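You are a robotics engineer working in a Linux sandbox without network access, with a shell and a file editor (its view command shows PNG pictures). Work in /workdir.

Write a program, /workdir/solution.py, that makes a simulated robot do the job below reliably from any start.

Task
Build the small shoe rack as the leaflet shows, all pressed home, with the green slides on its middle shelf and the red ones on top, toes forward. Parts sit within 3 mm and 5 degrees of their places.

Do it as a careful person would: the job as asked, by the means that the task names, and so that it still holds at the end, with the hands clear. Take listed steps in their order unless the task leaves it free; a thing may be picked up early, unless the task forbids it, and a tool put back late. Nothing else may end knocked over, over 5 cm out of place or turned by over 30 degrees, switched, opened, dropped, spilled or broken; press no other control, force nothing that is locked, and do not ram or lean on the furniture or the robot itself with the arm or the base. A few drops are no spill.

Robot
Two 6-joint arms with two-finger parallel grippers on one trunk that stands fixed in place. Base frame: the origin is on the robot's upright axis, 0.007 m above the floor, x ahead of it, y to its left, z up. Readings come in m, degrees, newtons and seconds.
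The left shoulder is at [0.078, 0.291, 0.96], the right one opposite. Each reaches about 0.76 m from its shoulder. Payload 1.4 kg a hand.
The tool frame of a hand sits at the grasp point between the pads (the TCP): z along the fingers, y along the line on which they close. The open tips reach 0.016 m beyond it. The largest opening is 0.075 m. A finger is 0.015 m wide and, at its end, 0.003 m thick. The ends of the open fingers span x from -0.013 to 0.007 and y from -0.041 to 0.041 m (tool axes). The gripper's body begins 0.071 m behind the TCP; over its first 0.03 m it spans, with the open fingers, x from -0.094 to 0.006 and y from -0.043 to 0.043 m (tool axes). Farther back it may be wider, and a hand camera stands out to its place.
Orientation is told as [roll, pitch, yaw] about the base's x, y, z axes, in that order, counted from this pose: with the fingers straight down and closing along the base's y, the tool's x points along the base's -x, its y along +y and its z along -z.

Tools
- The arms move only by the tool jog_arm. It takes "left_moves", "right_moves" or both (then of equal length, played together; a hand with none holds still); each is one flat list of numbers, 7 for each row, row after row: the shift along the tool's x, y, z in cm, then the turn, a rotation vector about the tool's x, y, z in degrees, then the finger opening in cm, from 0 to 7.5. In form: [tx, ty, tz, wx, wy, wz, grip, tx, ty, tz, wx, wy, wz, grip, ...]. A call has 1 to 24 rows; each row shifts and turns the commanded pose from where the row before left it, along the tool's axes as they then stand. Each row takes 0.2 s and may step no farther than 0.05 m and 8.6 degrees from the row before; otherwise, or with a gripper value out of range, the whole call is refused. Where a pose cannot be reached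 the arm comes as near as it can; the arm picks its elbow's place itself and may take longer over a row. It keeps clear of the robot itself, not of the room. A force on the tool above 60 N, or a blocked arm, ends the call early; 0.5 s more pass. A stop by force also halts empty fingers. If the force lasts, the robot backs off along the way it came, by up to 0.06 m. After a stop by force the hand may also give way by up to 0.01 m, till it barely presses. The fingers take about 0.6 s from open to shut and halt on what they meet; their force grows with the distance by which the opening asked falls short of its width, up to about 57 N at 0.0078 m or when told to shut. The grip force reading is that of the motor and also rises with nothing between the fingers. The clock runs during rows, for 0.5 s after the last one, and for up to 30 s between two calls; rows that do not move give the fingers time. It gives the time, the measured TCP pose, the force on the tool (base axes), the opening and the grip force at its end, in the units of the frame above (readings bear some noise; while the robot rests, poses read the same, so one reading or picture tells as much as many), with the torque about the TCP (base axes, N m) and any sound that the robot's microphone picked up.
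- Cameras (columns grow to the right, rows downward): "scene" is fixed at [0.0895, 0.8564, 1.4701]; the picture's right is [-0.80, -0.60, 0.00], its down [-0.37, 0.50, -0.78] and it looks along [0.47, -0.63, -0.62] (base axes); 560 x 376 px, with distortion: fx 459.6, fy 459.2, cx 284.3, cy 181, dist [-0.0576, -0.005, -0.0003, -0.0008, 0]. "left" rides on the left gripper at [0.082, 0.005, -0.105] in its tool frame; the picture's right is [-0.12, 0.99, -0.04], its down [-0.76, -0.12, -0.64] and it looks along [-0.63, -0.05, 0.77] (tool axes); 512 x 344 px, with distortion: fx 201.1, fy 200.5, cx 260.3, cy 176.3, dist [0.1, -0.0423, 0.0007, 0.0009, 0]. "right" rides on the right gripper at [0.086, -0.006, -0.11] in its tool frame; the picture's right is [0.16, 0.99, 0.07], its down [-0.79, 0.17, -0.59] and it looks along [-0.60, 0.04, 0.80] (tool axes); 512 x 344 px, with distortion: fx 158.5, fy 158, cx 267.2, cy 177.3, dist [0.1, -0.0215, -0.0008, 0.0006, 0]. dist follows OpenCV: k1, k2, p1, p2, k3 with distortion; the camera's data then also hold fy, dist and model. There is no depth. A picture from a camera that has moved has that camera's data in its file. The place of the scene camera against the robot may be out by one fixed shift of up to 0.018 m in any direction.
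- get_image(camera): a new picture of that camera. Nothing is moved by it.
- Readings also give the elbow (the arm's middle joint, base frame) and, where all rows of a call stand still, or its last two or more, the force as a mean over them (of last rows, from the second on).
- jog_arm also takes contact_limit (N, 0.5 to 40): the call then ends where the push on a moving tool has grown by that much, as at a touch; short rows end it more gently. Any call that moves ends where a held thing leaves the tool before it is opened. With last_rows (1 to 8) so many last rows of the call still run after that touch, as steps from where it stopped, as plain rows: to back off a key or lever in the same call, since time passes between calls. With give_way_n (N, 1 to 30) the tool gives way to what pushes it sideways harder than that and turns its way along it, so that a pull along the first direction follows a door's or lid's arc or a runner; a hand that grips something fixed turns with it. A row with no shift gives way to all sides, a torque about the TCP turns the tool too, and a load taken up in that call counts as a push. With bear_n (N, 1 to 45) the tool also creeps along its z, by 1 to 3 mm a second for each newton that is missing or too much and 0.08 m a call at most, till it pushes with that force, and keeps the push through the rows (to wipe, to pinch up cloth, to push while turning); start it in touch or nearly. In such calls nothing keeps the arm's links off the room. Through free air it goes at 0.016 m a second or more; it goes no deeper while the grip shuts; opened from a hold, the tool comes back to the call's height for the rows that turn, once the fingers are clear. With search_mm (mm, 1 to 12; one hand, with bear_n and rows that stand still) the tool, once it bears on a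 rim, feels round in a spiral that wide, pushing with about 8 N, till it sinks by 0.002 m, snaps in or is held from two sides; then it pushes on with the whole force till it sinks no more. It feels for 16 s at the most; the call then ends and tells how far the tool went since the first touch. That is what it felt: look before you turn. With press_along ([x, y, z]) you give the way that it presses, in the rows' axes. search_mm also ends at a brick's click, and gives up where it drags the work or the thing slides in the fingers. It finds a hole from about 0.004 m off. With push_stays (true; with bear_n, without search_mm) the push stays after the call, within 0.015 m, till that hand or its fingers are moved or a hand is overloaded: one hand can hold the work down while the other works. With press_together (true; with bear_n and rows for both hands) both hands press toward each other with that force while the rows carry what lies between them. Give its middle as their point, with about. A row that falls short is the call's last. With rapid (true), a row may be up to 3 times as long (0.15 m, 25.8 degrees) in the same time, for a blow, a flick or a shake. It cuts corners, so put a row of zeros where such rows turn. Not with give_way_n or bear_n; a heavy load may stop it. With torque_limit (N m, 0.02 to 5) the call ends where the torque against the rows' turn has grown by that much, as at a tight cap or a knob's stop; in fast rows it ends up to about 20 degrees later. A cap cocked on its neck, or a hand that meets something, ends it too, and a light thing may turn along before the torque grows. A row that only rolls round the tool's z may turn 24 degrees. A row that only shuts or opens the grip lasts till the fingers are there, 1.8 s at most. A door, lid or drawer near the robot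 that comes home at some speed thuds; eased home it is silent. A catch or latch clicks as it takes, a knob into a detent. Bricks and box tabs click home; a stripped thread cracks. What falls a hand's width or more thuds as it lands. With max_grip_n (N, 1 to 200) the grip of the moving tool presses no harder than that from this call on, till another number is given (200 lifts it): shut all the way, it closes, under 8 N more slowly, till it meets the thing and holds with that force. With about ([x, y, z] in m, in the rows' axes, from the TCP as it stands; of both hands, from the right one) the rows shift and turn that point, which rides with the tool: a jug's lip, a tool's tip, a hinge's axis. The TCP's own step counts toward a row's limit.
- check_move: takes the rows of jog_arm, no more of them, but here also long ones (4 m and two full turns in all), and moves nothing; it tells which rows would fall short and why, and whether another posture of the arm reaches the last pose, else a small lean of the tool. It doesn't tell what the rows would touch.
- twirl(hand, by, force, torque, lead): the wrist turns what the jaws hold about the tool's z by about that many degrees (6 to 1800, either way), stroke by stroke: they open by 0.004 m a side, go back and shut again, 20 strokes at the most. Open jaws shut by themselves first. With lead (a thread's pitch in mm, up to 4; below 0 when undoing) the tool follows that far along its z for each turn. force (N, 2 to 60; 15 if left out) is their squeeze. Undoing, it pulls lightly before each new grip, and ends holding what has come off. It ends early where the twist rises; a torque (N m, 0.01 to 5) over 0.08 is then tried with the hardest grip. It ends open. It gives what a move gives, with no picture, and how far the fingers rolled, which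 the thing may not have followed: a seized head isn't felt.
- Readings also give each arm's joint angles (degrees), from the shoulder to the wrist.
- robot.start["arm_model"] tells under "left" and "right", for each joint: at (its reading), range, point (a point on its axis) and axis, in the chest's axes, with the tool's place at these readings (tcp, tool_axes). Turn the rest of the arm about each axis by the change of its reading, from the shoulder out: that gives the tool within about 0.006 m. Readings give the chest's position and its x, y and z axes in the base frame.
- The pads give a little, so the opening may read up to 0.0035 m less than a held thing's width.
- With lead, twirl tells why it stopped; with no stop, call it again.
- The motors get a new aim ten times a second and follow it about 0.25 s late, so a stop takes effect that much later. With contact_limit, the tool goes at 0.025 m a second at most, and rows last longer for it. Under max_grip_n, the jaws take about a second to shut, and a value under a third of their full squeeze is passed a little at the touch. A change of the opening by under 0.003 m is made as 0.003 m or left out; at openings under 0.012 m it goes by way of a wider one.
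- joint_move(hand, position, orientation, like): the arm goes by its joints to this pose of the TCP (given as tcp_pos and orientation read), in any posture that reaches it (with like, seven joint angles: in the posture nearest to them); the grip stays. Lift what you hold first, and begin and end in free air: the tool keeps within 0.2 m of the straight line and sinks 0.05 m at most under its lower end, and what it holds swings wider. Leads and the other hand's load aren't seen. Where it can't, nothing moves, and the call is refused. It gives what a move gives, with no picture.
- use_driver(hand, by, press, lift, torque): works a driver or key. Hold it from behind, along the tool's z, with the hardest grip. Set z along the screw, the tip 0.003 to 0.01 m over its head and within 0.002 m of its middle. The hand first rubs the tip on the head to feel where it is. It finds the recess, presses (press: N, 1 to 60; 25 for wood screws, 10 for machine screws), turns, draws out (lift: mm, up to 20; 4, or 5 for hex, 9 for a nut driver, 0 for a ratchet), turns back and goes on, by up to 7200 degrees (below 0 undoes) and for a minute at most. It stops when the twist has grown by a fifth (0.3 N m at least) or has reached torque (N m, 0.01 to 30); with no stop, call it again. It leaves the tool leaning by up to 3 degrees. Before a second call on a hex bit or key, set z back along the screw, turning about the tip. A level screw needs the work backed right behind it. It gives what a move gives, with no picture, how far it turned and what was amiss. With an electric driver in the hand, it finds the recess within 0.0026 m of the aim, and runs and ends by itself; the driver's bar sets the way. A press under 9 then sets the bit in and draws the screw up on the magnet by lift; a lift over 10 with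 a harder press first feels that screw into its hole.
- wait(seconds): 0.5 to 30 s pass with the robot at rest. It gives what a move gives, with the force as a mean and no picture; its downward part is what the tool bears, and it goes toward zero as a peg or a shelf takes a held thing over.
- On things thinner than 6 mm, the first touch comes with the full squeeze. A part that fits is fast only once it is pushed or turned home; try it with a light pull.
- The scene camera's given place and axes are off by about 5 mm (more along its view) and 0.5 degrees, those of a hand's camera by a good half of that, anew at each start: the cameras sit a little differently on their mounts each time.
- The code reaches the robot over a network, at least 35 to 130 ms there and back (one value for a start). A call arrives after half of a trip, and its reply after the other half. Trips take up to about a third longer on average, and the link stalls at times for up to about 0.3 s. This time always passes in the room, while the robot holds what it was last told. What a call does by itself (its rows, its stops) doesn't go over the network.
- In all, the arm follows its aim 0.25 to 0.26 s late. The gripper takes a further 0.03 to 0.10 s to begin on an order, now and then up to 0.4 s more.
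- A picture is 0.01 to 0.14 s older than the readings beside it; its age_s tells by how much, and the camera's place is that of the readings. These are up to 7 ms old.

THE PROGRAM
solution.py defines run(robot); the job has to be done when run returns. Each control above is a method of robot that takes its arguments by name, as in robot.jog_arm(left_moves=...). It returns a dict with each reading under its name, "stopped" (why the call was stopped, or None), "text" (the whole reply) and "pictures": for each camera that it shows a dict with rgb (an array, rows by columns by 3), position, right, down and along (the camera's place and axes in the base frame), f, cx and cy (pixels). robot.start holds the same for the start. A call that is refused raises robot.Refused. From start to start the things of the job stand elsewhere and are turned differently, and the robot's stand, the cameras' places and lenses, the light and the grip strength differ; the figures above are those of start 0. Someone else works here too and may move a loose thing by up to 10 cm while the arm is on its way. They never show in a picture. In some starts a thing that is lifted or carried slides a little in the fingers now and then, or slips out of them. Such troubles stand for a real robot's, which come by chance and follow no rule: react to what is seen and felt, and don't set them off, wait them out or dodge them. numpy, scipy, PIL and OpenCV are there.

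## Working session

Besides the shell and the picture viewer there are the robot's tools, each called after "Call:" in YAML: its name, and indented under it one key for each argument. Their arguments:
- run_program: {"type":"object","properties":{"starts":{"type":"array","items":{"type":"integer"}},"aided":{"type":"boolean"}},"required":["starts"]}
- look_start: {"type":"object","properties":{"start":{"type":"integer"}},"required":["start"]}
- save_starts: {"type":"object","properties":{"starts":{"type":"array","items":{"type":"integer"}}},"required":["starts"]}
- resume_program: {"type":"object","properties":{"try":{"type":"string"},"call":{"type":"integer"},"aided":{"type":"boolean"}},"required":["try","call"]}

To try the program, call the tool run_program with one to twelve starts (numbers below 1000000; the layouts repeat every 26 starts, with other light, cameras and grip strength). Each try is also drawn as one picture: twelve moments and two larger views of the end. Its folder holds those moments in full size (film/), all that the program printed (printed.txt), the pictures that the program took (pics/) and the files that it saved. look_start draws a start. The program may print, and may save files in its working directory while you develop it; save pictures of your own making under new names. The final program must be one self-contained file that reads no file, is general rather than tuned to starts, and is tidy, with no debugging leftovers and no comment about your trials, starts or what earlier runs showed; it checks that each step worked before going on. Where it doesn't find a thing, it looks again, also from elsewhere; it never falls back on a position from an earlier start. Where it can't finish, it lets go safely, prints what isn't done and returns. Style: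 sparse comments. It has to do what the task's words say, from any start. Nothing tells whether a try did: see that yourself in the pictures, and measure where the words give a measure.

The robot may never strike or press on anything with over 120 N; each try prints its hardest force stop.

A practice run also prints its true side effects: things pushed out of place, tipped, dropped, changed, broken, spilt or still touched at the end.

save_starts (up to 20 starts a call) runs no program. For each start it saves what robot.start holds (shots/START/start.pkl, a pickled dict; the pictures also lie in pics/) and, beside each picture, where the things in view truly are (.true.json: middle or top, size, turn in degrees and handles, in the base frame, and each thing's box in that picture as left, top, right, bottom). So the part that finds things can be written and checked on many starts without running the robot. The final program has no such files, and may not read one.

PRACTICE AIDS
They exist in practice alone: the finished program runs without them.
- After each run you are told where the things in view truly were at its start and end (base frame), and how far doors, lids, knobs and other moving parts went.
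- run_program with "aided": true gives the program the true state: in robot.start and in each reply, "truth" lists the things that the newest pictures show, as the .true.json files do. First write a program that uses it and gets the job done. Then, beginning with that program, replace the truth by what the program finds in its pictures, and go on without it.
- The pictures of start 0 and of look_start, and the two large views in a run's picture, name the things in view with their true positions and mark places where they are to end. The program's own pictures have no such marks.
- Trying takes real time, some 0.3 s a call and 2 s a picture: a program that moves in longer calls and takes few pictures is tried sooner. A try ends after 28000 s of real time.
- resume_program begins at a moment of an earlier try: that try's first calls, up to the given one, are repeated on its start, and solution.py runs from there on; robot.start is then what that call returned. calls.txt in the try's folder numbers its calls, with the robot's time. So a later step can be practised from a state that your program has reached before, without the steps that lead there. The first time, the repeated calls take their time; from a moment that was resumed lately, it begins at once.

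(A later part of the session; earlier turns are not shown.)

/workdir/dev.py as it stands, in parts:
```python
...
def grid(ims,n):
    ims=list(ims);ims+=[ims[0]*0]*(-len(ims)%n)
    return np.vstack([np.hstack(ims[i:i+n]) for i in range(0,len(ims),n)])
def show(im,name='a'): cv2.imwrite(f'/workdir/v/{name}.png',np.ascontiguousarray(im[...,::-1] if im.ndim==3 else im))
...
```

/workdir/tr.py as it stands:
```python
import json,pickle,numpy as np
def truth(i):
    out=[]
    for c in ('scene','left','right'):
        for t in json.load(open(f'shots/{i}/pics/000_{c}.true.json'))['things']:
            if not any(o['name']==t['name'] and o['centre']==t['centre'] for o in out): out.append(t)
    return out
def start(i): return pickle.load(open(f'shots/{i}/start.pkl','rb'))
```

View /workdir/v/a.png

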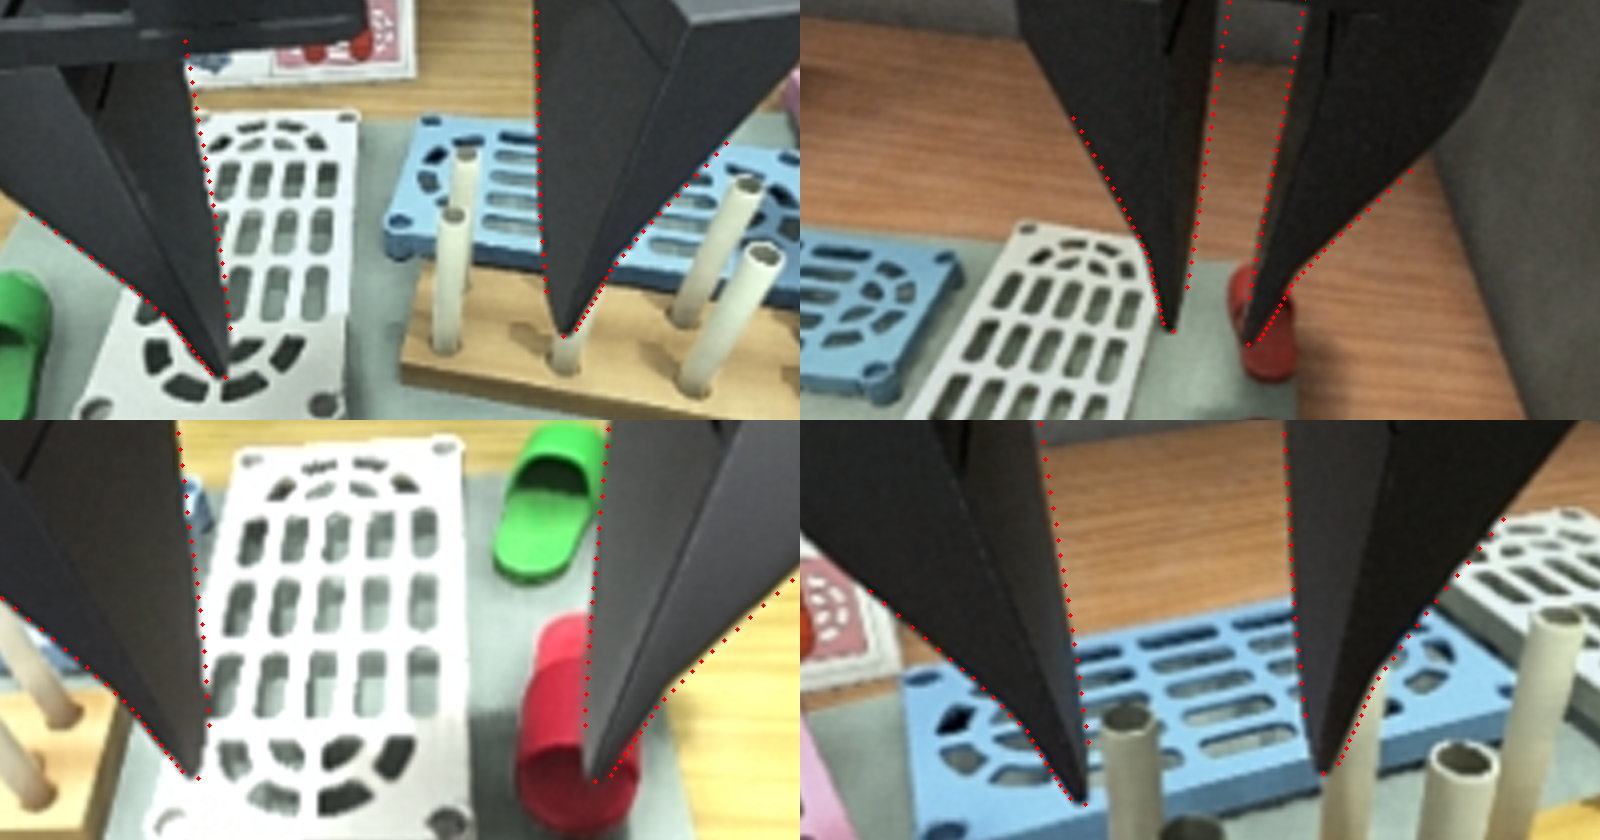

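```bash
cd /workdir && ls -la . src runs | head -80 && cat src/kin.py src/cam.py src/fit.py
```

```text
.:
total 96
drwxr-xr-x  8 agent agent  4096 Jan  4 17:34 .
drwxr-xr-x 22 root  root   4096 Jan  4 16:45 ..
-rw-r--r--  1 agent agent   931 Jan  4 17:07 dev.py
-rw-r--r--  1 agent agent  1144 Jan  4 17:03 e1.py
-rw-r--r--  1 agent agent  1234 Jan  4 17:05 e2.py
-rw-r--r--  1 agent agent  1935 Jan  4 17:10 e3.py
-rw-r--r--  1 agent agent  1522 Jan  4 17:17 e4.py
-rw-r--r--  1 agent agent  2259 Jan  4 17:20 e5.py
-rw-r--r--  1 agent agent  2138 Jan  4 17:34 fing.py
-rw-r--r--  1 agent agent  4467 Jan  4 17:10 geo.py
drwxr-xr-x  2 agent agent  4096 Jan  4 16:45 pics
-rw-r--r--  1 agent agent   800 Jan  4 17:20 reach.py
drwxr-xr-x  8 agent agent  4096 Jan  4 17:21 runs
drwxr-xr-x 42 agent agent  4096 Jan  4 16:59 shots
-rw-r--r--  1 agent agent 19520 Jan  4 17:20 solution.py
drwxr-xr-x  2 agent agent  4096 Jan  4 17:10 src
drwxr-xr-x  3 agent agent  4096 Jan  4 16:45 start0
-rw-r--r--  1 agent agent   361 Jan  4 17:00 tr.py
drwxr-xr-x  2 agent agent  4096 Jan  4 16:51 v

runs:
total 32
drwxr-xr-x 8 agent agent 4096 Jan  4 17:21 .
drwxr-xr-x 8 agent agent 4096 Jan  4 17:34 ..
drwxr-xr-x 4 agent agent 4096 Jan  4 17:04 003_start0
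drwxr-xr-x 4 agent agent 4096 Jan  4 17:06 004_start0
drwxr-xr-x 4 agent agent 4096 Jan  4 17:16 005_start0
drwxr-xr-x 4 agent agent 4096 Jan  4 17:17 006_start0
drwxr-xr-x 4 agent agent 4096 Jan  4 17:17 006_start3
drwxr-xr-x 4 agent agent 4096 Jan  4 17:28 007_start0

src:
total 32
drwxr-xr-x 2 agent agent 4096 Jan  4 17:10 .
drwxr-xr-x 8 agent agent 4096 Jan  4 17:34 ..
-rw-r--r-- 1 agent agent 2642 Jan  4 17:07 cam.py
-rw-r--r-- 1 agent agent 4266 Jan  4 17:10 explib.py
-rw-r--r-- 1 agent agent 3595 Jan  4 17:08 fit.py
-rw-r--r-- 1 agent agent 2945 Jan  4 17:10 geofit.py
-rw-r--r-- 1 agent agent 3813 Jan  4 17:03 kin.py
import numpy as np
import cv2
from scipy.spatial.transform import Rotation

UP = np.array([0.0, 0.0, 1.0])
DOWN_TOOL = np.diag([-1.0, 1.0, -1.0])
SIDE = {"left": 1.0, "right": -1.0}


def rot(v):
    return cv2.Rodrigues(np.asarray(v, float))[0]


def rotvec(R):
    return Rotation.from_matrix(R).as_rotvec()


def rx(deg):
    return rot([np.radians(deg), 0, 0])


def ry(deg):
    return rot([0, np.radians(deg), 0])


def rz(deg):
    return rot([0, 0, np.radians(deg)])


def pose(R=None, p=(0, 0, 0)):
    T = np.eye(4)
    if R is not None:
        T[:3, :3] = R
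    T[:3, 3] = p
    return T


def shift(x=0.0, y=0.0, z=0.0):
    return pose(None, (x, y, z))


def inv(T):
    return pose(T[:3, :3].T, -T[:3, :3].T @ T[:3, 3])


def apply(T, P):
    return np.asarray(P) @ T[:3, :3].T + T[:3, 3]


def unit(v):
    return v / np.maximum(np.linalg.norm(v, axis=-1, keepdims=True), 1e-12)


def yaw_of(T):
    return np.degrees(np.arctan2(T[1, 0], T[0, 0]))


def wrap(deg, period=360.0):
    return (deg + period / 2) % period - period / 2


def gap(A, B):
    """Distance (m) and angle (degrees) between two poses."""
    cos = (np.trace(A[:3, :3].T @ B[:3, :3]) - 1) / 2
    return np.linalg.norm(A[:3, 3] - B[:3, 3]), np.degrees(np.arccos(np.clip(cos, -1, 1)))


def blend(A, B, t):
    turn = rotvec(A[:3, :3].T @ B[:3, :3])
    return pose(A[:3, :3] @ rot(turn * t), A[:3, 3] + t * (B[:3, 3] - A[:3, 3]))


def tool_axes(heading, tilt):
    """Fingers down, then leaning by tilt towards the heading; they close level."""
    return rz(heading) @ ry(-tilt) @ DOWN_TOOL


SHOULDER_Z, UPPER_ARM, WRIST_LINK = 0.96, 0.264, 0.074
FOREARM, FOREARM_BEND = np.hypot(0.245, 0.06), np.arctan2(0.06, 0.245)
TCP_FROM_WRIST = np.array([0.044, 0.0, 0.1663])
JOINT_LOW = np.array([-148.0, -88, 2, -88, -88, -118])
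JOINT_HIGH = np.array([148.0, 118, 175, 88, 88, 118])
LEVEL_TOOL = np.array([[0.0, 0, 1], [0, 1, 0], [-1, 0, 0]])


def arm_base(hand):
    return np.array([0.06, 0.3 * SIDE[hand], SHOULDER_Z])


def forward(hand, q):
    """Tool pose and the places of shoulder, elbow and the two wrist joints."""
    R = rz(q[0])
    shoulder = arm_base(hand) + R @ [0.02, 0, 0]
    elbow = shoulder + R @ ry(q[1]) @ [0, 0, UPPER_ARM]
    fore = elbow + R @ ry(q[1] + q[2] - 90) @ [0.245, 0, 0.06]
    R = R @ ry(q[1] + q[2] + q[3] - 90)
    wrist = fore + R[:, 0] * WRIST_LINK
    R = R @ rz(q[4]) @ rx(q[5]) @ LEVEL_TOOL
    return pose(R, wrist + R @ TCP_FROM_WRIST), np.array([shoulder, elbow, fore, wrist])


def inverse(hand, T):
    """Joint angles for a tool pose and the room (degrees, 1 for 1 mm of reach) that they leave."""
    w = T[:3, 3] - T[:3, :3] @ TCP_FROM_WRIST - arm_base(hand)
    swing = np.degrees(np.arctan2(w[1], w[0]))
    M = rz(-swing) @ T[:3, :3] @ LEVEL_TOOL.T
    pitch = np.arctan2(-M[2, 0], M[0, 0])
    r = np.hypot(w[0], w[1]) - 0.02 - WRIST_LINK * np.cos(pitch)
    h = w[2] + WRIST_LINK * np.sin(pitch)
    d = np.hypot(r, h)
    bend = np.arccos(np.clip((d * d - UPPER_ARM ** 2 - FOREARM ** 2) / (2 * UPPER_ARM * FOREARM), -1, 1))
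    lean = np.arctan2(r, h) - np.arctan2(FOREARM * np.sin(bend), UPPER_ARM + FOREARM * np.cos(bend))
    bend += FOREARM_BEND
    q = np.r_[swing, np.degrees([lean, bend, pitch - lean - bend + np.pi / 2,
                                 np.arcsin(np.clip(M[1, 0], -1, 1)), np.arctan2(-M[1, 2], M[1, 1])])]
    return q, min((q - JOINT_LOW).min(), (JOINT_HIGH - q).min(), 1000 * (UPPER_ARM + FOREARM - d))


def read_pose(reply, hand):
    R = Rotation.from_euler("xyz", reply[hand + "_orientation"], degrees=True).as_matrix()
    return pose(R @ DOWN_TOOL, reply[hand + "_tcp_pos"])


def read_joints(reply, hand):
    a, s = reply[hand + "_joint angles"], SIDE[hand]
    return np.array([-s * a[0], a[1], a[3], a[4], s * (a[5] - 90), -s * a[6]])
class View:
    """One picture, its lens and the camera's pose as the robot reports it."""

    def __init__(self, picture):
        self.rgb = np.ascontiguousarray(picture["rgb"], np.uint8)
        self.h, self.w = self.rgb.shape[:2]
        axes = np.array([picture["right"], picture["down"], picture["along"]], float).T
        u, _, vt = np.linalg.svd(axes)
        self.T = pose(u @ vt, picture["position"])
        self.f = np.array([picture["f"], picture.get("fy", picture["f"])], float)
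        self.c = np.array([picture["cx"], picture["cy"]], float) - PIXEL_CENTRE
        self.dist = np.array(picture.get("dist", np.zeros(5)), float)
        self.soft = cv2.GaussianBlur(self.rgb.astype(np.float32), (0, 0), 0.6)
        corners = self.rays(np.array([[0, 0], [self.w, 0], [0, self.h], [self.w, self.h]], float))
        self.rim = (corners[:, :2] ** 2).sum(1).max()

    def bend(self, x, y, r2):
        k1, k2, p1, p2, k3 = self.dist
        k = 1 + r2 * (k1 + r2 * (k2 + r2 * k3))
        return x * k + 2 * p1 * x * y + p2 * (r2 + 2 * x * x), y * k + p1 * (r2 + 2 * y * y) + 2 * p2 * x * y

    def rays(self, uv):
        """Directions (camera axes, z = 1) of pixels."""
        seen = (np.asarray(uv, float) - self.c) / self.f
        k1, k2, _, _, k3 = self.dist
        r = np.linspace(0, 3, 600)
        bent = r * (1 + r ** 2 * (k1 + r ** 2 * (k2 + r ** 2 * k3)))
        n = np.argmax(np.r_[np.diff(bent) < 0.002, True]) + 1
        far = np.maximum(np.linalg.norm(seen, axis=-1, keepdims=True), 1e-9)
        xy = seen * np.interp(far, bent[:n], r[:n]) / far
        miss = seen - np.stack(self.bend(xy[..., 0], xy[..., 1], (xy ** 2).sum(-1)), -1)
        xy = xy + np.clip(miss, -0.01, 0.01)
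        return np.concatenate([xy, np.ones_like(far)], -1)

    def project(self, P):
        """Pixels of points (camera axes) and whether they lie in the picture."""
        z = np.maximum(P[..., 2], 1e-3)
        x, y = np.clip(P[..., 0] / z, -9, 9), np.clip(P[..., 1] / z, -9, 9)
        r2 = x * x + y * y
        uv = np.stack(self.bend(x, y, np.minimum(r2, self.rim)), -1) * self.f + self.c
        inside = (uv > 2).all(-1) & (uv[..., 0] < self.w - 3) & (uv[..., 1] < self.h - 3)
        return uv, inside & (P[..., 2] > 0.01) & (r2 < 0.9 * self.rim)


def sample(image, uv):
    flat = np.asarray(uv, np.float32).reshape(-1, 2)
    n = len(flat)
    grid = np.zeros((n + -n % 512 or 512, 2), np.float32)
    grid[:n] = flat
    out = cv2.remap(image, grid.reshape(-1, 512, 2), None, cv2.INTER_LINEAR, borderMode=cv2.BORDER_REPLICATE)
    return out.reshape(len(grid), -1)[:n].reshape(uv.shape[:-1] + image.shape[2:])
def edge_frame(view, P, along, out):
    """Pixels of edge points, the edges' outward normals there, and pixels per metre across them."""
    uv, ok = view.project(P)
    t = unit(view.project(P + 1e-4 * along)[0] - uv)
    n = np.stack([t[:, 1], -t[:, 0]], -1)
    across = ((view.project(P + 1e-4 * out)[0] - uv) * n).sum(1) / 1e-4
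    return uv, n * np.where(across < 0, -1, 1)[:, None], np.abs(across), ok


def find_edges(image, uv, n, reach, floor):
    """Offset along each normal to where a one-channel image falls most, or a colour image changes most."""
    reach = np.broadcast_to(reach, len(uv))[:, None]
    most = np.ceil(reach.max()) + 1.5 if len(uv) else 3
    steps = np.arange(-most, most + 0.1, 0.5)
    profile = sample(image, uv[:, None] + steps[:, None] * n[:, None])
    fall = profile[:, :-2] - profile[:, 2:]
    if fall.ndim == 3:
        fall = np.linalg.norm(fall, axis=2)
    a, b, c, at = fall[:, :-2], fall[:, 1:-1], fall[:, 2:], steps[2:-2]
    merit = b * ((b >= a) & (b > c) & (np.abs(at) <= reach)) * (1 - 0.6 * (at / reach) ** 2)
    i, k = np.arange(len(uv)), merit.argmax(1)
    a, b, c = a[i, k], b[i, k], c[i, k]
    offset = at[k] + 0.25 * (a - c) / np.minimum(a - 2 * b + c, -1e-6)
    found = (merit[i, k] > 0) & (b > floor)
    return np.where(found, offset, 0), found * np.clip(b / (3 * floor), 0, 1)


class Fit:
    """Outcome of fit_edges: parameters, their information matrix and the share of edges met."""

    def __init__(self, x, info, hits, tried):
        self.x, self.info, self.hits, self.tried = x, info, hits, tried
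        self.count = sum(h.sum() for h in hits)
        self.share = self.count / max(sum(t.sum() for t in tried), 1)


def fit_edges(parts, x, prior, reaches, noise=0.6, floor=3.0):
    """Moves parameters x till model edges lie on picture edges.

    A part is (view, image, model, visible): model(x) gives points, tangents and outward
    directions in the camera's axes. prior(x) gives residuals in standard deviations.
    """
    x = np.array(x, float)
    nudges = 1e-5 * np.eye(len(x))
    for reach in reaches:
        rows, wanted, weights, spans, used = [], [], [], [], []
        for view, image, model, visible in parts:
            P, along, out = model(x)
            uv, n, scale, ok = edge_frame(view, P, along, out)
            ok = ok & visible(x, P, uv, scale)
            uv, n, span = uv[ok], n[ok], np.clip(scale[ok] * 0.009, min(reach, 1.5), reach)
            offset, weight = find_edges(image, uv, n, span, floor)
            rows.append(np.stack([((view.project(model(x + d)[0][ok])[0] - uv) * n).sum(1) for d in nudges], 1) / 1e-5)
            wanted.append(offset)
            weights.append(weight)
            used.append(ok)
        J, offset, weight = np.vstack(rows), np.concatenate(wanted), np.concatenate(weights)
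        r0 = prior(x)
        K = np.stack([prior(x + d) - r0 for d in nudges], 1) / 1e-5
        step = np.zeros(len(x))
        for width in (1.0, 0.5, 0.3, 0.25):
            w = weight / (1 + ((offset - J @ step) / max(reach * width, 0.5)) ** 2) ** 2 / noise ** 2
            info = J.T @ (J * w[:, None]) + K.T @ K
            step = np.linalg.solve(info, J.T @ (w * offset) - K.T @ r0)
        x += step
    met = np.split((weight > 0) & (np.abs(offset - J @ step) < 0.8), np.cumsum([u.sum() for u in used])[:-1])
    hits = [u.copy() for u in used]
    for hit, u, m in zip(hits, used, met):
        hit[u] = m
    return Fit(x, info, hits, used)


def twist(x):
    return pose(rot(x[3:6]), x[:3])


def untwist(T):
    return np.r_[T[:3, 3], rotvec(T[:3, :3])]
```

```bash
cd /workdir && cat src/explib.py src/geofit.py dev.py fing.py 2>/dev/null; ls *.py src/*.py
```

```text
import pickle, time
np.set_printoptions(precision=4, suppress=True, linewidth=170)
class X:
    def __init__(s, robot):
        s.r=robot; s.last=dict(robot.start); s.log=[]
        s.cmd={h:read_pose(robot.start,h) for h in SIDE}; s.grip={h:robot.start[h+'_width']*100 for h in SIDE}
        s.truth=robot.start.get('truth',[])
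    def T(s,h): return read_pose(s.last,h)
    def note(s,r):
        s.last.update(r); return r
    def rows(s,A,B,g,step=0.03,ang=6):
        d,a=gap(A,B); n=max(1,int(np.ceil(max(d/step,a/ang))));out=[];P=A
        for i in range(1,n+1):
            Q=blend(A,B,i/n);D=inv(P)@Q;P=Q
            out.append([*(D[:3,3]*100),*np.degrees(rotvec(D[:3,:3])),g])
        return out
    def jog(s,h,rows,**k):
        return s.note(s.r.jog_arm(**{h+'_moves':[float(v) for r in rows for v in r]},**k))
    def go(s,h,T,g=None,frm='cmd',step=0.03,**k):
        if g is not None: s.grip[h]=g
        R=s.rows(s.cmd[h] if frm=='cmd' else s.T(h),T,s.grip[h],step)
        for i in range(0,len(R),24):
            r=s.jog(h,R[i:i+24],**k)
            if r['stopped']: print('STOP',r['stopped']);break
        s.cmd[h]=T
        M=s.T(h)
        print(h,'t',r['time'],'to',T[:3,3],'err mm',((M[:3,3]-T[:3,3])*1000).round(1),'deg',np.degrees(rotvec(M[:3,:3]@T[:3,:3].T)).round(1),'dq',(read_joints(s.last,h)-inverse(h,T)[0]).round(1),'F',r[h+'_contact_force'],'w',r[h+'_width'],'room %.0f'%inverse(h,T)[1])
        return r
    def pic(s,c,tag=''):
        r=s.r.get_image(camera=c)
        s.log.append(dict(cam=c,tag=tag,pic=r['pictures'][c],truth=r.get('truth'),read={k:v for k,v in {**s.last,**r}.items() if k not in('pictures','truth')}))
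        return r
    def save(s):
        pickle.dump(s.log,open('log.pkl','wb'))
    def thing(s,n):
        return [t for t in s.truth if n in t['name']]
PIXEL_CENTRE=0.0
def extra(r): return [l for l in r['text'].split('\n') if not l.startswith(('left_','right_','time','chest')) and 'joints allow' not in l]
class Y(X):
    def __init__(s,robot):
        X.__init__(s,robot); s.E={h:np.eye(4) for h in SIDE}; s.s=s.thing('blue')[0]['size'][0]/.3
        s.z0=s.thing('blue')[0]['foot_top_z'][0]
    def see(s,c):
        r=s.pic(c)
        new=r['truth'];names={t['name'] for t in new}
        s.truth=new+[t for t in s.truth if t['name'] not in names]
        return r
    def W(s,n):
        t=s.thing(n)[0];return pose(rz(t['yaw']),[*t['centre'][:2],t['foot_top_z'][1]])
    def loc(s,h,n):
        v=View(s.see(h)['pictures'][h]);rd=s.T(h);M=inv(rd)@v.T;W=s.W(n)
        f,T,_=fitone(v,n,inv(rd@s.E[h]@M)@W,s=s.s);T[:3,3]*=s.s
        if f.share>.45 and f.count>100: s.E[h]=inv(rd)@W@inv(T)@inv(M)
        print('loc',n,f.count,'%.2f'%f.share,(s.E[h][:3,3]*1000).round(1),np.degrees(rotvec(s.E[h][:3,:3])).round(1))
    def true(s,h): return s.T(h)@s.E[h]
    def mv(s,h,T,g=None,n=0,step=0.03,verbose=False,**k):
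        if g is not None: s.grip[h]=g
        T=T@inv(s.E[h])
        if inverse(h,T)[1]<2: print('ROOM',inverse(h,T))
        R=s.rows(s.cmd[h],T,s.grip[h],step)
        for i in range(0,len(R),24):
            r=s.jog(h,R[i:i+24],**k)
            if r['stopped'] or extra(r): print('STOP',r['stopped'],extra(r))
            if r['stopped']: s.cmd[h]=s.T(h);return r
        s.cmd[h]=T;o=[]
        for i in range(n+1):
            d,a=gap(s.T(h),T);o.append('%.1f/%.1f'%(d*1000,a))
            if i==n or (d<.0005 and a<.4): break
            D=untwist(inv(s.T(h))@T)*(0 if i==0 else .6)
            s.jog(h,[[*(D[:3]*100),*np.degrees(D[3:]),s.grip[h]]]);s.cmd[h]=s.cmd[h]@twist(D)
        if n: print('settle',' '.join(o))
        return r
    def hold(s,h,n=2,g=None,**k):
        if g is not None: s.grip[h]=g
        r=s.jog(h,[[0]*6+[s.grip[h]]]*n,**k); s.st(h,r,str({a:b for a,b in k.items() if a!='press_along'})); return r
    def st(s,h,r,tag=''):
        print(tag,'t',r['time'],'p',s.true(h)[:3,3],r[h+'_orientation'],'F',r[h+'_contact_force'],'w',r[h+'_width'],r[h+'_grasp_force'],r['stopped'] or '',extra(r) or '')
    def near(s,n,p):
        t=min(s.thing(n),key=lambda t:np.linalg.norm(np.array(t['centre'][:2])-p[:2]));print('   ',n,t['centre'],'yaw',t['yaw'],'tilt',t['tilt'],t['foot_top_z']);return t
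    def down(s,h): return [float(v) for v in -s.true(h)[2,:3]]
names='px py sl sw sr fx r1 r2 r3 r4 gap hx hy bx by br hr'.split()
g0=np.array([.0564,.0255,.0239,.00815,.0074,.0868,.0105,.0253,.0343,.0493,.0038,.1476,.0726,.1376,.0625,.0124,.0084])
def outline(g):
    px,py,sl,sw,sr,fx,r1,r2,r3,r4,gp,hx,hy,bx,by,br,hr=g
    P=[];N=[]
    def line(a,b,n,k):
        t=(np.arange(k)+.5)/k;P.append(np.array(a)+t[:,None]*(np.array(b)-a));N.append(np.tile(n,(k,1)))
    def arc(c,r,a,b,k,sg):
        t=np.radians(a+(b-a)*(np.arange(k)+.5)/k);u=np.stack([np.cos(t),np.sin(t)],1);P.append(c+r*u);N.append(sg*u)
    for i in (-1,0,1):
        for j in range(-2,3):
            x,y=i*px,j*py
            line((x,y+sw),(x+sl-sr,y+sw),(0,-1),3);arc(np.array([x+sl-sr,y+sw-sr]),sr,0,90,2,-1);line((x+sl,y),(x+sl,y+sw-sr),(-1,0),1)
    c=np.array([fx,0])
    arc(c,r2,22,68,4,-1)
    for a in (0,45): arc(c,r3,a+14,a+31,2,1);arc(c,r4,a+11,a+34,4,-1)
    for a,sg,lo,hi in((0,1,r1+.004,r2-.004),(90,-1,r1+.004,r2-.004),(0,1,r3+.003,r4-.003),(45,1,r3+.003,r4-.003),(45,-1,r3+.003,r4-.003),(90,-1,r3+.003,r4-.003)):
        u=np.array([np.cos(np.radians(a)),np.sin(np.radians(a))]);n=sg*np.array([-u[1],u[0]])
        line(c+u*lo+n*gp,c+u*hi+n*gp,n,2)
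    line((0,hy),(.128,hy),(0,1),16);line((hx,0),(hx,.053),(1,0),8)
    arc(np.array([bx,by]),br,-25,115,6,1);arc(np.array([bx,by]),hr,0,360,12,-1)
    P=np.vstack(P);N=np.vstack(N)
    S=np.array([[1,1],[1,-1],[-1,1],[-1,-1]])[:,None]
    P=np.c_[(P*S).reshape(-1,2),np.zeros(4*len(P))];N=np.c_[(N*S).reshape(-1,2),np.zeros(len(P))]
    return P,np.cross(UP,N),N
CH={'blue':(-.6,.3,1.),'pink':(.9,-.6,.4),'cream':(.34,.33,.33)}
def coarse(v,img,T0,free,rng=np.random.default_rng(0)):
    P,_,N=outline(g0);k=rng.permutation(len(P))[:200];P=P[k];N=N[k]
    Q=np.stack([P-.0035*N,P+.0035*N]).astype(np.float32)
    Qc=apply(T0,Q)
    piv=np.array([0,0,0.1])
    def score(X):
        R=Rotation.from_rotvec(X[:,3:]).as_matrix()
        W=np.einsum('kij,anj->kani',R,Qc-piv)+(piv+X[:,:3])[:,None,None]
        uv,ok=v.project(W);I=sample(img,uv);ok=ok.all(1)
        return (np.tanh((I[:,0]-I[:,1])/(0.1*abs(I[:,0])+5))*ok).sum(1)
    sg=np.r_[[.008]*3,[.045]*3]
    X=rng.normal(size=(3000,6))*sg;s=score(X);k=np.argsort(-s)[:30];X=X[k];s=s[k]
    for f in (.3,.2,.15,.1,.07):
        Y=X[:,None]+rng.normal(size=(len(X),30,6))*sg*f;Y[:,0]=X;t=score(Y.reshape(-1,6)).reshape(len(X),-1)
        X=Y[np.arange(len(X)),t.argmax(1)];s=t.max(1)
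    return [shift(*piv)@twist(x)@shift(*-piv)@T0 for x in X[np.argsort(-s)[:3]]]
def fitone(v,name,T0,g=g0,s=1):
    img=v.soft@np.float32(CH[name]);M=outline(g);best=None
    T0=T0.copy();T0[:3,3]/=s
    for T in coarse(v,img,T0,None):
        def model(x):
            A=T@twist(x);return apply(A,M[0]),M[1]@A[:3,:3].T,M[2]@A[:3,:3].T
        f=fit_edges([(v,img,model,lambda x,P,uv,sc:sc>200)],np.zeros(6),lambda x:x/.1,(6,4,3,2,1.5))
        if best is None or f.count>best[0].count: best=(f,T@twist(f.x),img)
    return best
import pickle,json,sys,os,glob,time
PIXEL_CENTRE=0.0
for _m in os.environ.get('MODS','kin cam').split(): exec(compile(open(f'/workdir/src/{_m}.py').read(),f'src/{_m}.py','exec'))
from tr import truth,start
np.set_printoptions(precision=4,suppress=True,linewidth=170)
def tpose(t,top=True):
    return pose(rz(t['yaw']),[*t['centre'][:2],t['foot_top_z'][1 if top else 0]])
def thing(T,n): return [t for t in T if n in t['name']]
def grid(ims,n):
    ims=list(ims);ims+=[ims[0]*0]*(-len(ims)%n)
    return np.vstack([np.hstack(ims[i:i+n]) for i in range(0,len(ims),n)])
def show(im,name='a'): cv2.imwrite(f'/workdir/v/{name}.png',np.ascontiguousarray(im[...,::-1] if im.ndim==3 else im))
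def rect(v,T,hx,hy,res):
    X,Y=np.meshgrid(np.arange(-hx,hx,res),np.arange(hy,-hy,-res))
    uv,ok=v.project(apply(T,np.stack([X,Y,0*X],-1)))
    return cv2.remap(v.rgb,uv.astype(np.float32),None,cv2.INTER_CUBIC)*ok[...,None].astype(np.uint8)
import os;os.environ['MODS']='kin cam fit'
from dev import *
K=np.array([-.04,-.02,-.008,0,.007,.013])
g0=np.r_[-.044,-.030,-.0215,-.016,-.0115,-.008, .019,.012,.008,.006,.004,.003, .003]
def fingers(g,w):
    z=np.linspace(-.039,.0125,24);P=[];A=[];O=[]
    for s in (1,-1):
        b=lambda z:np.stack([np.interp(z,K,g[:6]),0*z+s*w,z],1);o=lambda z:np.stack([0*z+.005,s*(w+np.interp(z,K,g[6:12])),z],1)
        P+=[b(z),o(z),[[g[12],s*(w+.0013),.016]]*3];A+=[unit(b(z+1e-4)-b(z)),unit(o(z+1e-4)-o(z)),[[0,1,0]]*3];O+=[[[0,-s,0]]*24,[[0,s,0]]*24,[[.6,0,.8]]*3]
    return np.vstack(P),np.vstack(A),np.vstack(O)
D=[]
for i in range(40):
    d=start(i)
    for h in SIDE:
        v=View(d['pictures'][h]);D.append([(v,inv(v.T)@read_pose(d,h),.0375)])
L=pickle.load(open('runs/003_start0/log.pkl','rb'))+pickle.load(open('runs/005_start0/log.pkl','rb'))[:1]
for h,idx in (('right',(23,24,25,26,27)),('left',(6,2,29))):
    D.append([(View(L[i]['pic']),inv(View(L[i]['pic']).T)@read_pose(L[i]['read'],h),L[i]['read'][h+'_width']/2) for i in idx])
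def part(v,M,w,f):
    def model(x):
        g,t=f(x);P,A,O=fingers(g,w);return apply(M,P+t),A@M[:3,:3].T,O@M[:3,:3].T
    return (v,-v.soft.max(2),model,lambda x,P,uv,sc:sc>0)
g=g0.copy();ts=np.zeros((len(D),3))
for it in range(7):
    sh=[]
    for k,vs in enumerate(D):
        f=fit_edges([part(*a,lambda x:(g,x)) for a in vs],ts[k]*(it>2),lambda x:x/.003,(8,5,3,2) if it<3 else (2,));ts[k]=f.x;sh.append(f.share)
    sh=np.array(sh);m=np.median(ts[:80],0);print(it,np.percentile(sh,[0,10,50]),m*1000,ts.std(0)*1000)
    g=fit_edges([part(*a,lambda x,k=k:(x,ts[k]-m)) for k,vs in enumerate(D) for a in vs],g,lambda x:(x-g0)/.005,(5,3,2) if it<2 else (2,)).x;ts-=m
print(g*1000);print(ts[[0,1,-1,-2]]*1000,sh[-2:])
ims=[]
for k,j in ((2,0),(-2,3),(29,0),(-1,2)):
    v,M,w=D[k][j];im=cv2.resize(v.rgb,None,fx=4,fy=4,interpolation=cv2.INTER_CUBIC)
    for u in v.project(apply(M,fingers(g,w)[0]+ts[k]))[0]: cv2.circle(im,tuple(np.int32(u*4+1.5)),2,(255,0,0),-1)
    c=np.int32(v.project(M[:3,3][None])[0][0]*4);ims.append(im[c[1]-120:c[1]+300,c[0]-400:c[0]+400][::-1,::-1])
show(grid(ims,2))
dev.py
e1.py
e2.py
e3.py
e4.py
e5.py
fing.py
geo.py
reach.py
solution.py
src/cam.py
src/explib.py
src/fit.py
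src/geofit.py
src/kin.py
tr.py
```

View /workdir/start0/pics/000_scene.png

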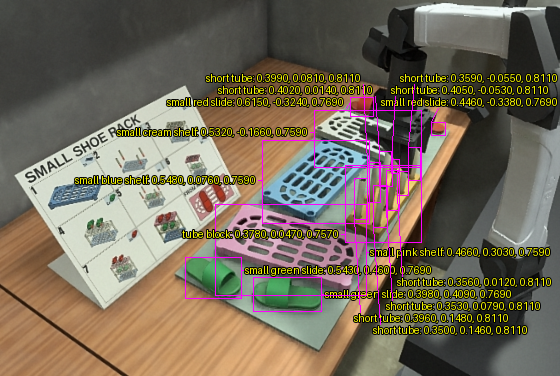

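```bash
cd /workdir && cat tr.py e5.py && python -c "
from dev import *
T=truth(0)
for t in T: print(t)
d=start(0); print(d.keys()); print(d['text'][:1500])
ims=[]
for i in (0,1,2,3):
    d=start(i)
    ims+=[cv2.resize(d['pictures'][c]['rgb'],(512,344)) if c=='scene' else d['pictures'][c]['rgb'][::-1,::-1] for c in ('scene','left','right')]
show(grid(ims,3))
" | cut -c1-420
```

```text
import json,pickle,numpy as np
def truth(i):
    out=[]
    for c in ('scene','left','right'):
        for t in json.load(open(f'shots/{i}/pics/000_{c}.true.json'))['things']:
            if not any(o['name']==t['name'] and o['centre']==t['centre'] for o in out): out.append(t)
    return out
def start(i): return pickle.load(open(f'shots/{i}/start.pkl','rb'))
def run(robot):
    x=Y(robot);s=x.s
    B=x.W('blue');tubes=[np.array(t['centre']) for t in x.thing('short tube')]
    x.mv('right',pose(tool_axes(0,15),(.35,-.35,.97)))
    for k,(h,c,tl) in enumerate([('left',(-1,1),33),('right',(1,1),40),('left',(-1,-1),15),('right',(1,-1),20)]):
        hole=apply(B,(c[0]*.1376*s,c[1]*.0625*s,0))
        tubes.sort(key=lambda t:-SIDE[h]*t[1]+t[0]);t=tubes.pop(0)
        bear=lambda p:np.degrees(np.arctan2(*(p-arm_base(h))[1::-1]))
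        top=t+[0,0,.0635*s]
        G=pose(tool_axes(bear(t)*.6,tl),top-[0,0,.016])@shift(0.002,0,0)
        x.mv(h,shift(z=.06)@G,4.0,n=1);x.loc(h,'blue')
        x.mv(h,G,n=3)
        x.hold(h,1,0)
        x.mv(h,shift(z=.04)@G,step=.01);x.mv(h,shift(z=.14)@G)
        P=pose(tool_axes(bear(hole),tl),hole+[0,0,.127*s-.016+.004])
        x.mv(h,pose(tool_axes(bear(hole),tl),[hole[0]-.04,hole[1],G[2,3]+.13]));x.mv(h,P,n=2);x.loc(h,'blue')
        u=x.near('short',hole)
        P=shift(hole[0]-u['centre'][0],hole[1]-u['centre'][1],hole[2]+.003-u['foot_top_z'][0])@pose(P[:3,:3],x.true(h)[:3,3])
        x.mv(h,P,n=2)
        x.hold(h,3,bear_n=(3,5,8,8)[k],search_mm=5,press_along=x.down(h));x.see(h);x.near('short',hole)
        x.cmd[h]=x.T(h);Q=x.true(h)
        for d in ((2,4,6,8,10,6,2,-2,-6,-8,-10,-6,-2,2,6,10,3) if k==2 else (4,8,12,4)):
            x.st(h,x.mv(h,shift(z=-d/1000)@Q),'down %d'%d)
        x.hold(h,1,4.0)
        x.mv(h,shift(-.04,0,.08)@x.true(h));x.see(h);x.near('short',hole);print('hole',hole)
        x.mv(h,pose(tool_axes(0,20),(.38,.3*SIDE[h],.97)))
    h='right';C=x.W('cream')
    G=C@pose(tool_axes(0,42),(-0.002,.066*s,0.0))
    x.mv(h,shift(-.03,0,.10)@G,2.6,n=1);x.loc(h,'cream')
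    x.mv(h,shift(0,0,.035)@G,n=3);x.loc(h,'cream')
    x.mv(h,shift(0,0,.02)@G,n=3);x.see(h)
    x.st(h,x.mv(h,G,step=.005),'in');x.see(h);x.see('scene')
    x.hold(h,1,0);x.see(h);x.near('cream',C[:3,3])
    x.st(h,x.mv(h,shift(0,0,.06)@G,step=.01),'lift');x.see(h);x.near('cream',C[:3,3])
    x.mv(h,shift(-.05,0,.2)@G)
    P=B@pose(tool_axes(180,42),(0.002,-.066*s,.133*s+.022))
    x.mv(h,shift(z=.04)@P);x.mv(h,P,n=3);x.see(h);x.near('cream',C[:3,3]);x.see('scene')
    x.mv('left',pose(tool_axes(-45,18),(.45,.24,.99)),n=1);x.loc('left','blue')
    x.save()
{'name': 'small blue shelf', 'centre': [0.548, 0.076, 0.759], 'size': [0.288, 0.144, 0.029], 'yaw': -88.0, 'tilt': 0, 'foot_top_z': [0.744, 0.773], 'box': [262, 140, 369, 223]}
{'name': 'small green slide', 'centre': [0.398, 0.409, 0.769], 'size': [0.13, 0.055, 0.048], 'yaw': 28.0, 'tilt': 0, 'foot_top_z': [0.744, 0.793], 'box': [253, 277, 321, 311]}
{'name': 'small green slide', 'centre': [0.543, 0.46, 0.769], 'size': [0.13, 0.055, 0.048], 'yaw': -178.0, 'tilt': 0, 'foot_top_z': [0.744, 0.793], 'box': [185, 257, 241, 298]}
{'name': 'small red slide', 'centre': [0.446, -0.338, 0.769], 'size': [0.13, 0.055, 0.048], 'yaw': 9.0, 'tilt': 0, 'foot_top_z': [0.744, 0.793], 'box': [431, 122, 445, 135]}
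{'name': 'small red slide', 'centre': [0.615, -0.324, 0.769], 'size': [0.13, 0.055, 0.048], 'yaw': 12.0, 'tilt': 0, 'foot_top_z': [0.744, 0.793], 'box': [350, 97, 373, 116]}
{'name': 'small cream shelf', 'centre': [0.532, -0.166, 0.759], 'size': [0.288, 0.144, 0.029], 'yaw': 0.0, 'tilt': 0, 'foot_top_z': [0.744, 0.773], 'box': [314, 110, 421, 167]}
{'name': 'small pink shelf', 'centre': [0.466, 0.303, 0.759], 'size': [0.288, 0.144, 0.029], 'yaw': -165.0, 'tilt': 0, 'foot_top_z': [0.744, 0.773], 'box': [215, 204, 366, 295]}
{'name': 'short tube', 'centre': [0.405, -0.053, 0.811], 'size': [0.015, 0.015, 0.122], 'yaw': 18.0, 'tilt': 0, 'foot_top_z': [0.75, 0.872], 'box': [391, 159, 399, 173]}
{'name': 'short tube', 'centre': [0.359, -0.055, 0.811], 'size': [0.015, 0.015, 0.122], 'yaw': 171.0, 'tilt': 0, 'foot_top_z': [0.75, 0.872], 'box': [408, 147, 420, 180]}
{'name': 'short tube', 'centre': [0.402, 0.014, 0.811], 'size': [0.015, 0.015, 0.122], 'yaw': 82.0, 'tilt': 0, 'foot_top_z': [0.75, 0.872], 'box': [379, 151, 392, 186]}
{'name': 'short tube', 'centre': [0.356, 0.012, 0.811], 'size': [0.015, 0.015, 0.122], 'yaw': -16.0, 'tilt': 0, 'foot_top_z': [0.75, 0.872], 'box': [397, 171, 408, 195]}
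{'name': 'short tube', 'centre': [0.399, 0.081, 0.811], 'size': [0.015, 0.015, 0.122], 'yaw': -179.0, 'tilt': 0, 'foot_top_z': [0.75, 0.872], 'box': [367, 162, 380, 202]}
{'name': 'short tube', 'centre': [0.353, 0.079, 0.811], 'size': [0.015, 0.015, 0.122], 'yaw': 3.0, 'tilt': 0, 'foot_top_z': [0.75, 0.872], 'box': [386, 170, 399, 210]}
{'name': 'short tube', 'centre': [0.396, 0.148, 0.811], 'size': [0.015, 0.015, 0.122], 'yaw': -175.0, 'tilt': 0, 'foot_top_z': [0.75, 0.872], 'box': [354, 178, 367, 219]}
{'name': 'short tube', 'centre': [0.35, 0.146, 0.811], 'size': [0.015, 0.015, 0.122], 'yaw': -59.0, 'tilt': 0, 'foot_top_z': [0.75, 0.872], 'box': [373, 185, 387, 227]}
{'name': 'tube block', 'centre': [0.378, 0.047, 0.757], 'size': [0.25, 0.081, 0.025], 'yaw': 93.0, 'tilt': 0, 'foot_top_z': [0.744, 0.769], 'box': [345, 165, 421, 242]}
dict_keys(['stopped', 'text', 'time', 'left_tcp_pos', 'left_orientation', 'left_contact_force', 'left_moment', 'left_width', 'left_grasp_force', 'left_joint angles', 'left_elbow', 'right_tcp_pos', 'right_orientation', 'right_contact_force', 'right_moment', 'right_width', 'right_grasp_force', 'right_joint angles', 'right_elbow', 'chest position', 'chest axes', 'pictures', 'arm_model'])
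time: 0.0
left_tcp_pos: [0.2984, 0.1506, 0.977]
left_orientation: [-0.5, -0.1, -0.4]
left_contact_force: [0.1, 0.1, 0.4]
left_moment: [-0.01, -0.06, 0.02]
left_width: 0.075
left_grasp_force: 0.0
left_joint angles: [27.7, 10.0, 0.0, 94.4, 75.3, 89.6, 27.4]
left_elbow: [0.1181, 0.269, 1.2199]
right_tcp_pos: [0.2712, -0.4445, 0.9756]
right_orientation: [-0.5, 0.2, -0.5]
right_contact_force: [0.0, 0.8, 1.0]
right_moment: [0.04, -0.01, 0.02]
right_width: 0.075
right_grasp_force: 0.0
right_joint angles: [-29.3, 4.6, 0.0, 100.8, 74.5, 90.6, -28.8]
right_elbow: [0.096, -0.32, 1.2229]
chest position: [0.0001, 0.0002, 0.96]
chest axes: [[1.0, 0.0, 0.0], [0.0, 1.0, 0.0], [0.0, 0.0, 1.0]]
```

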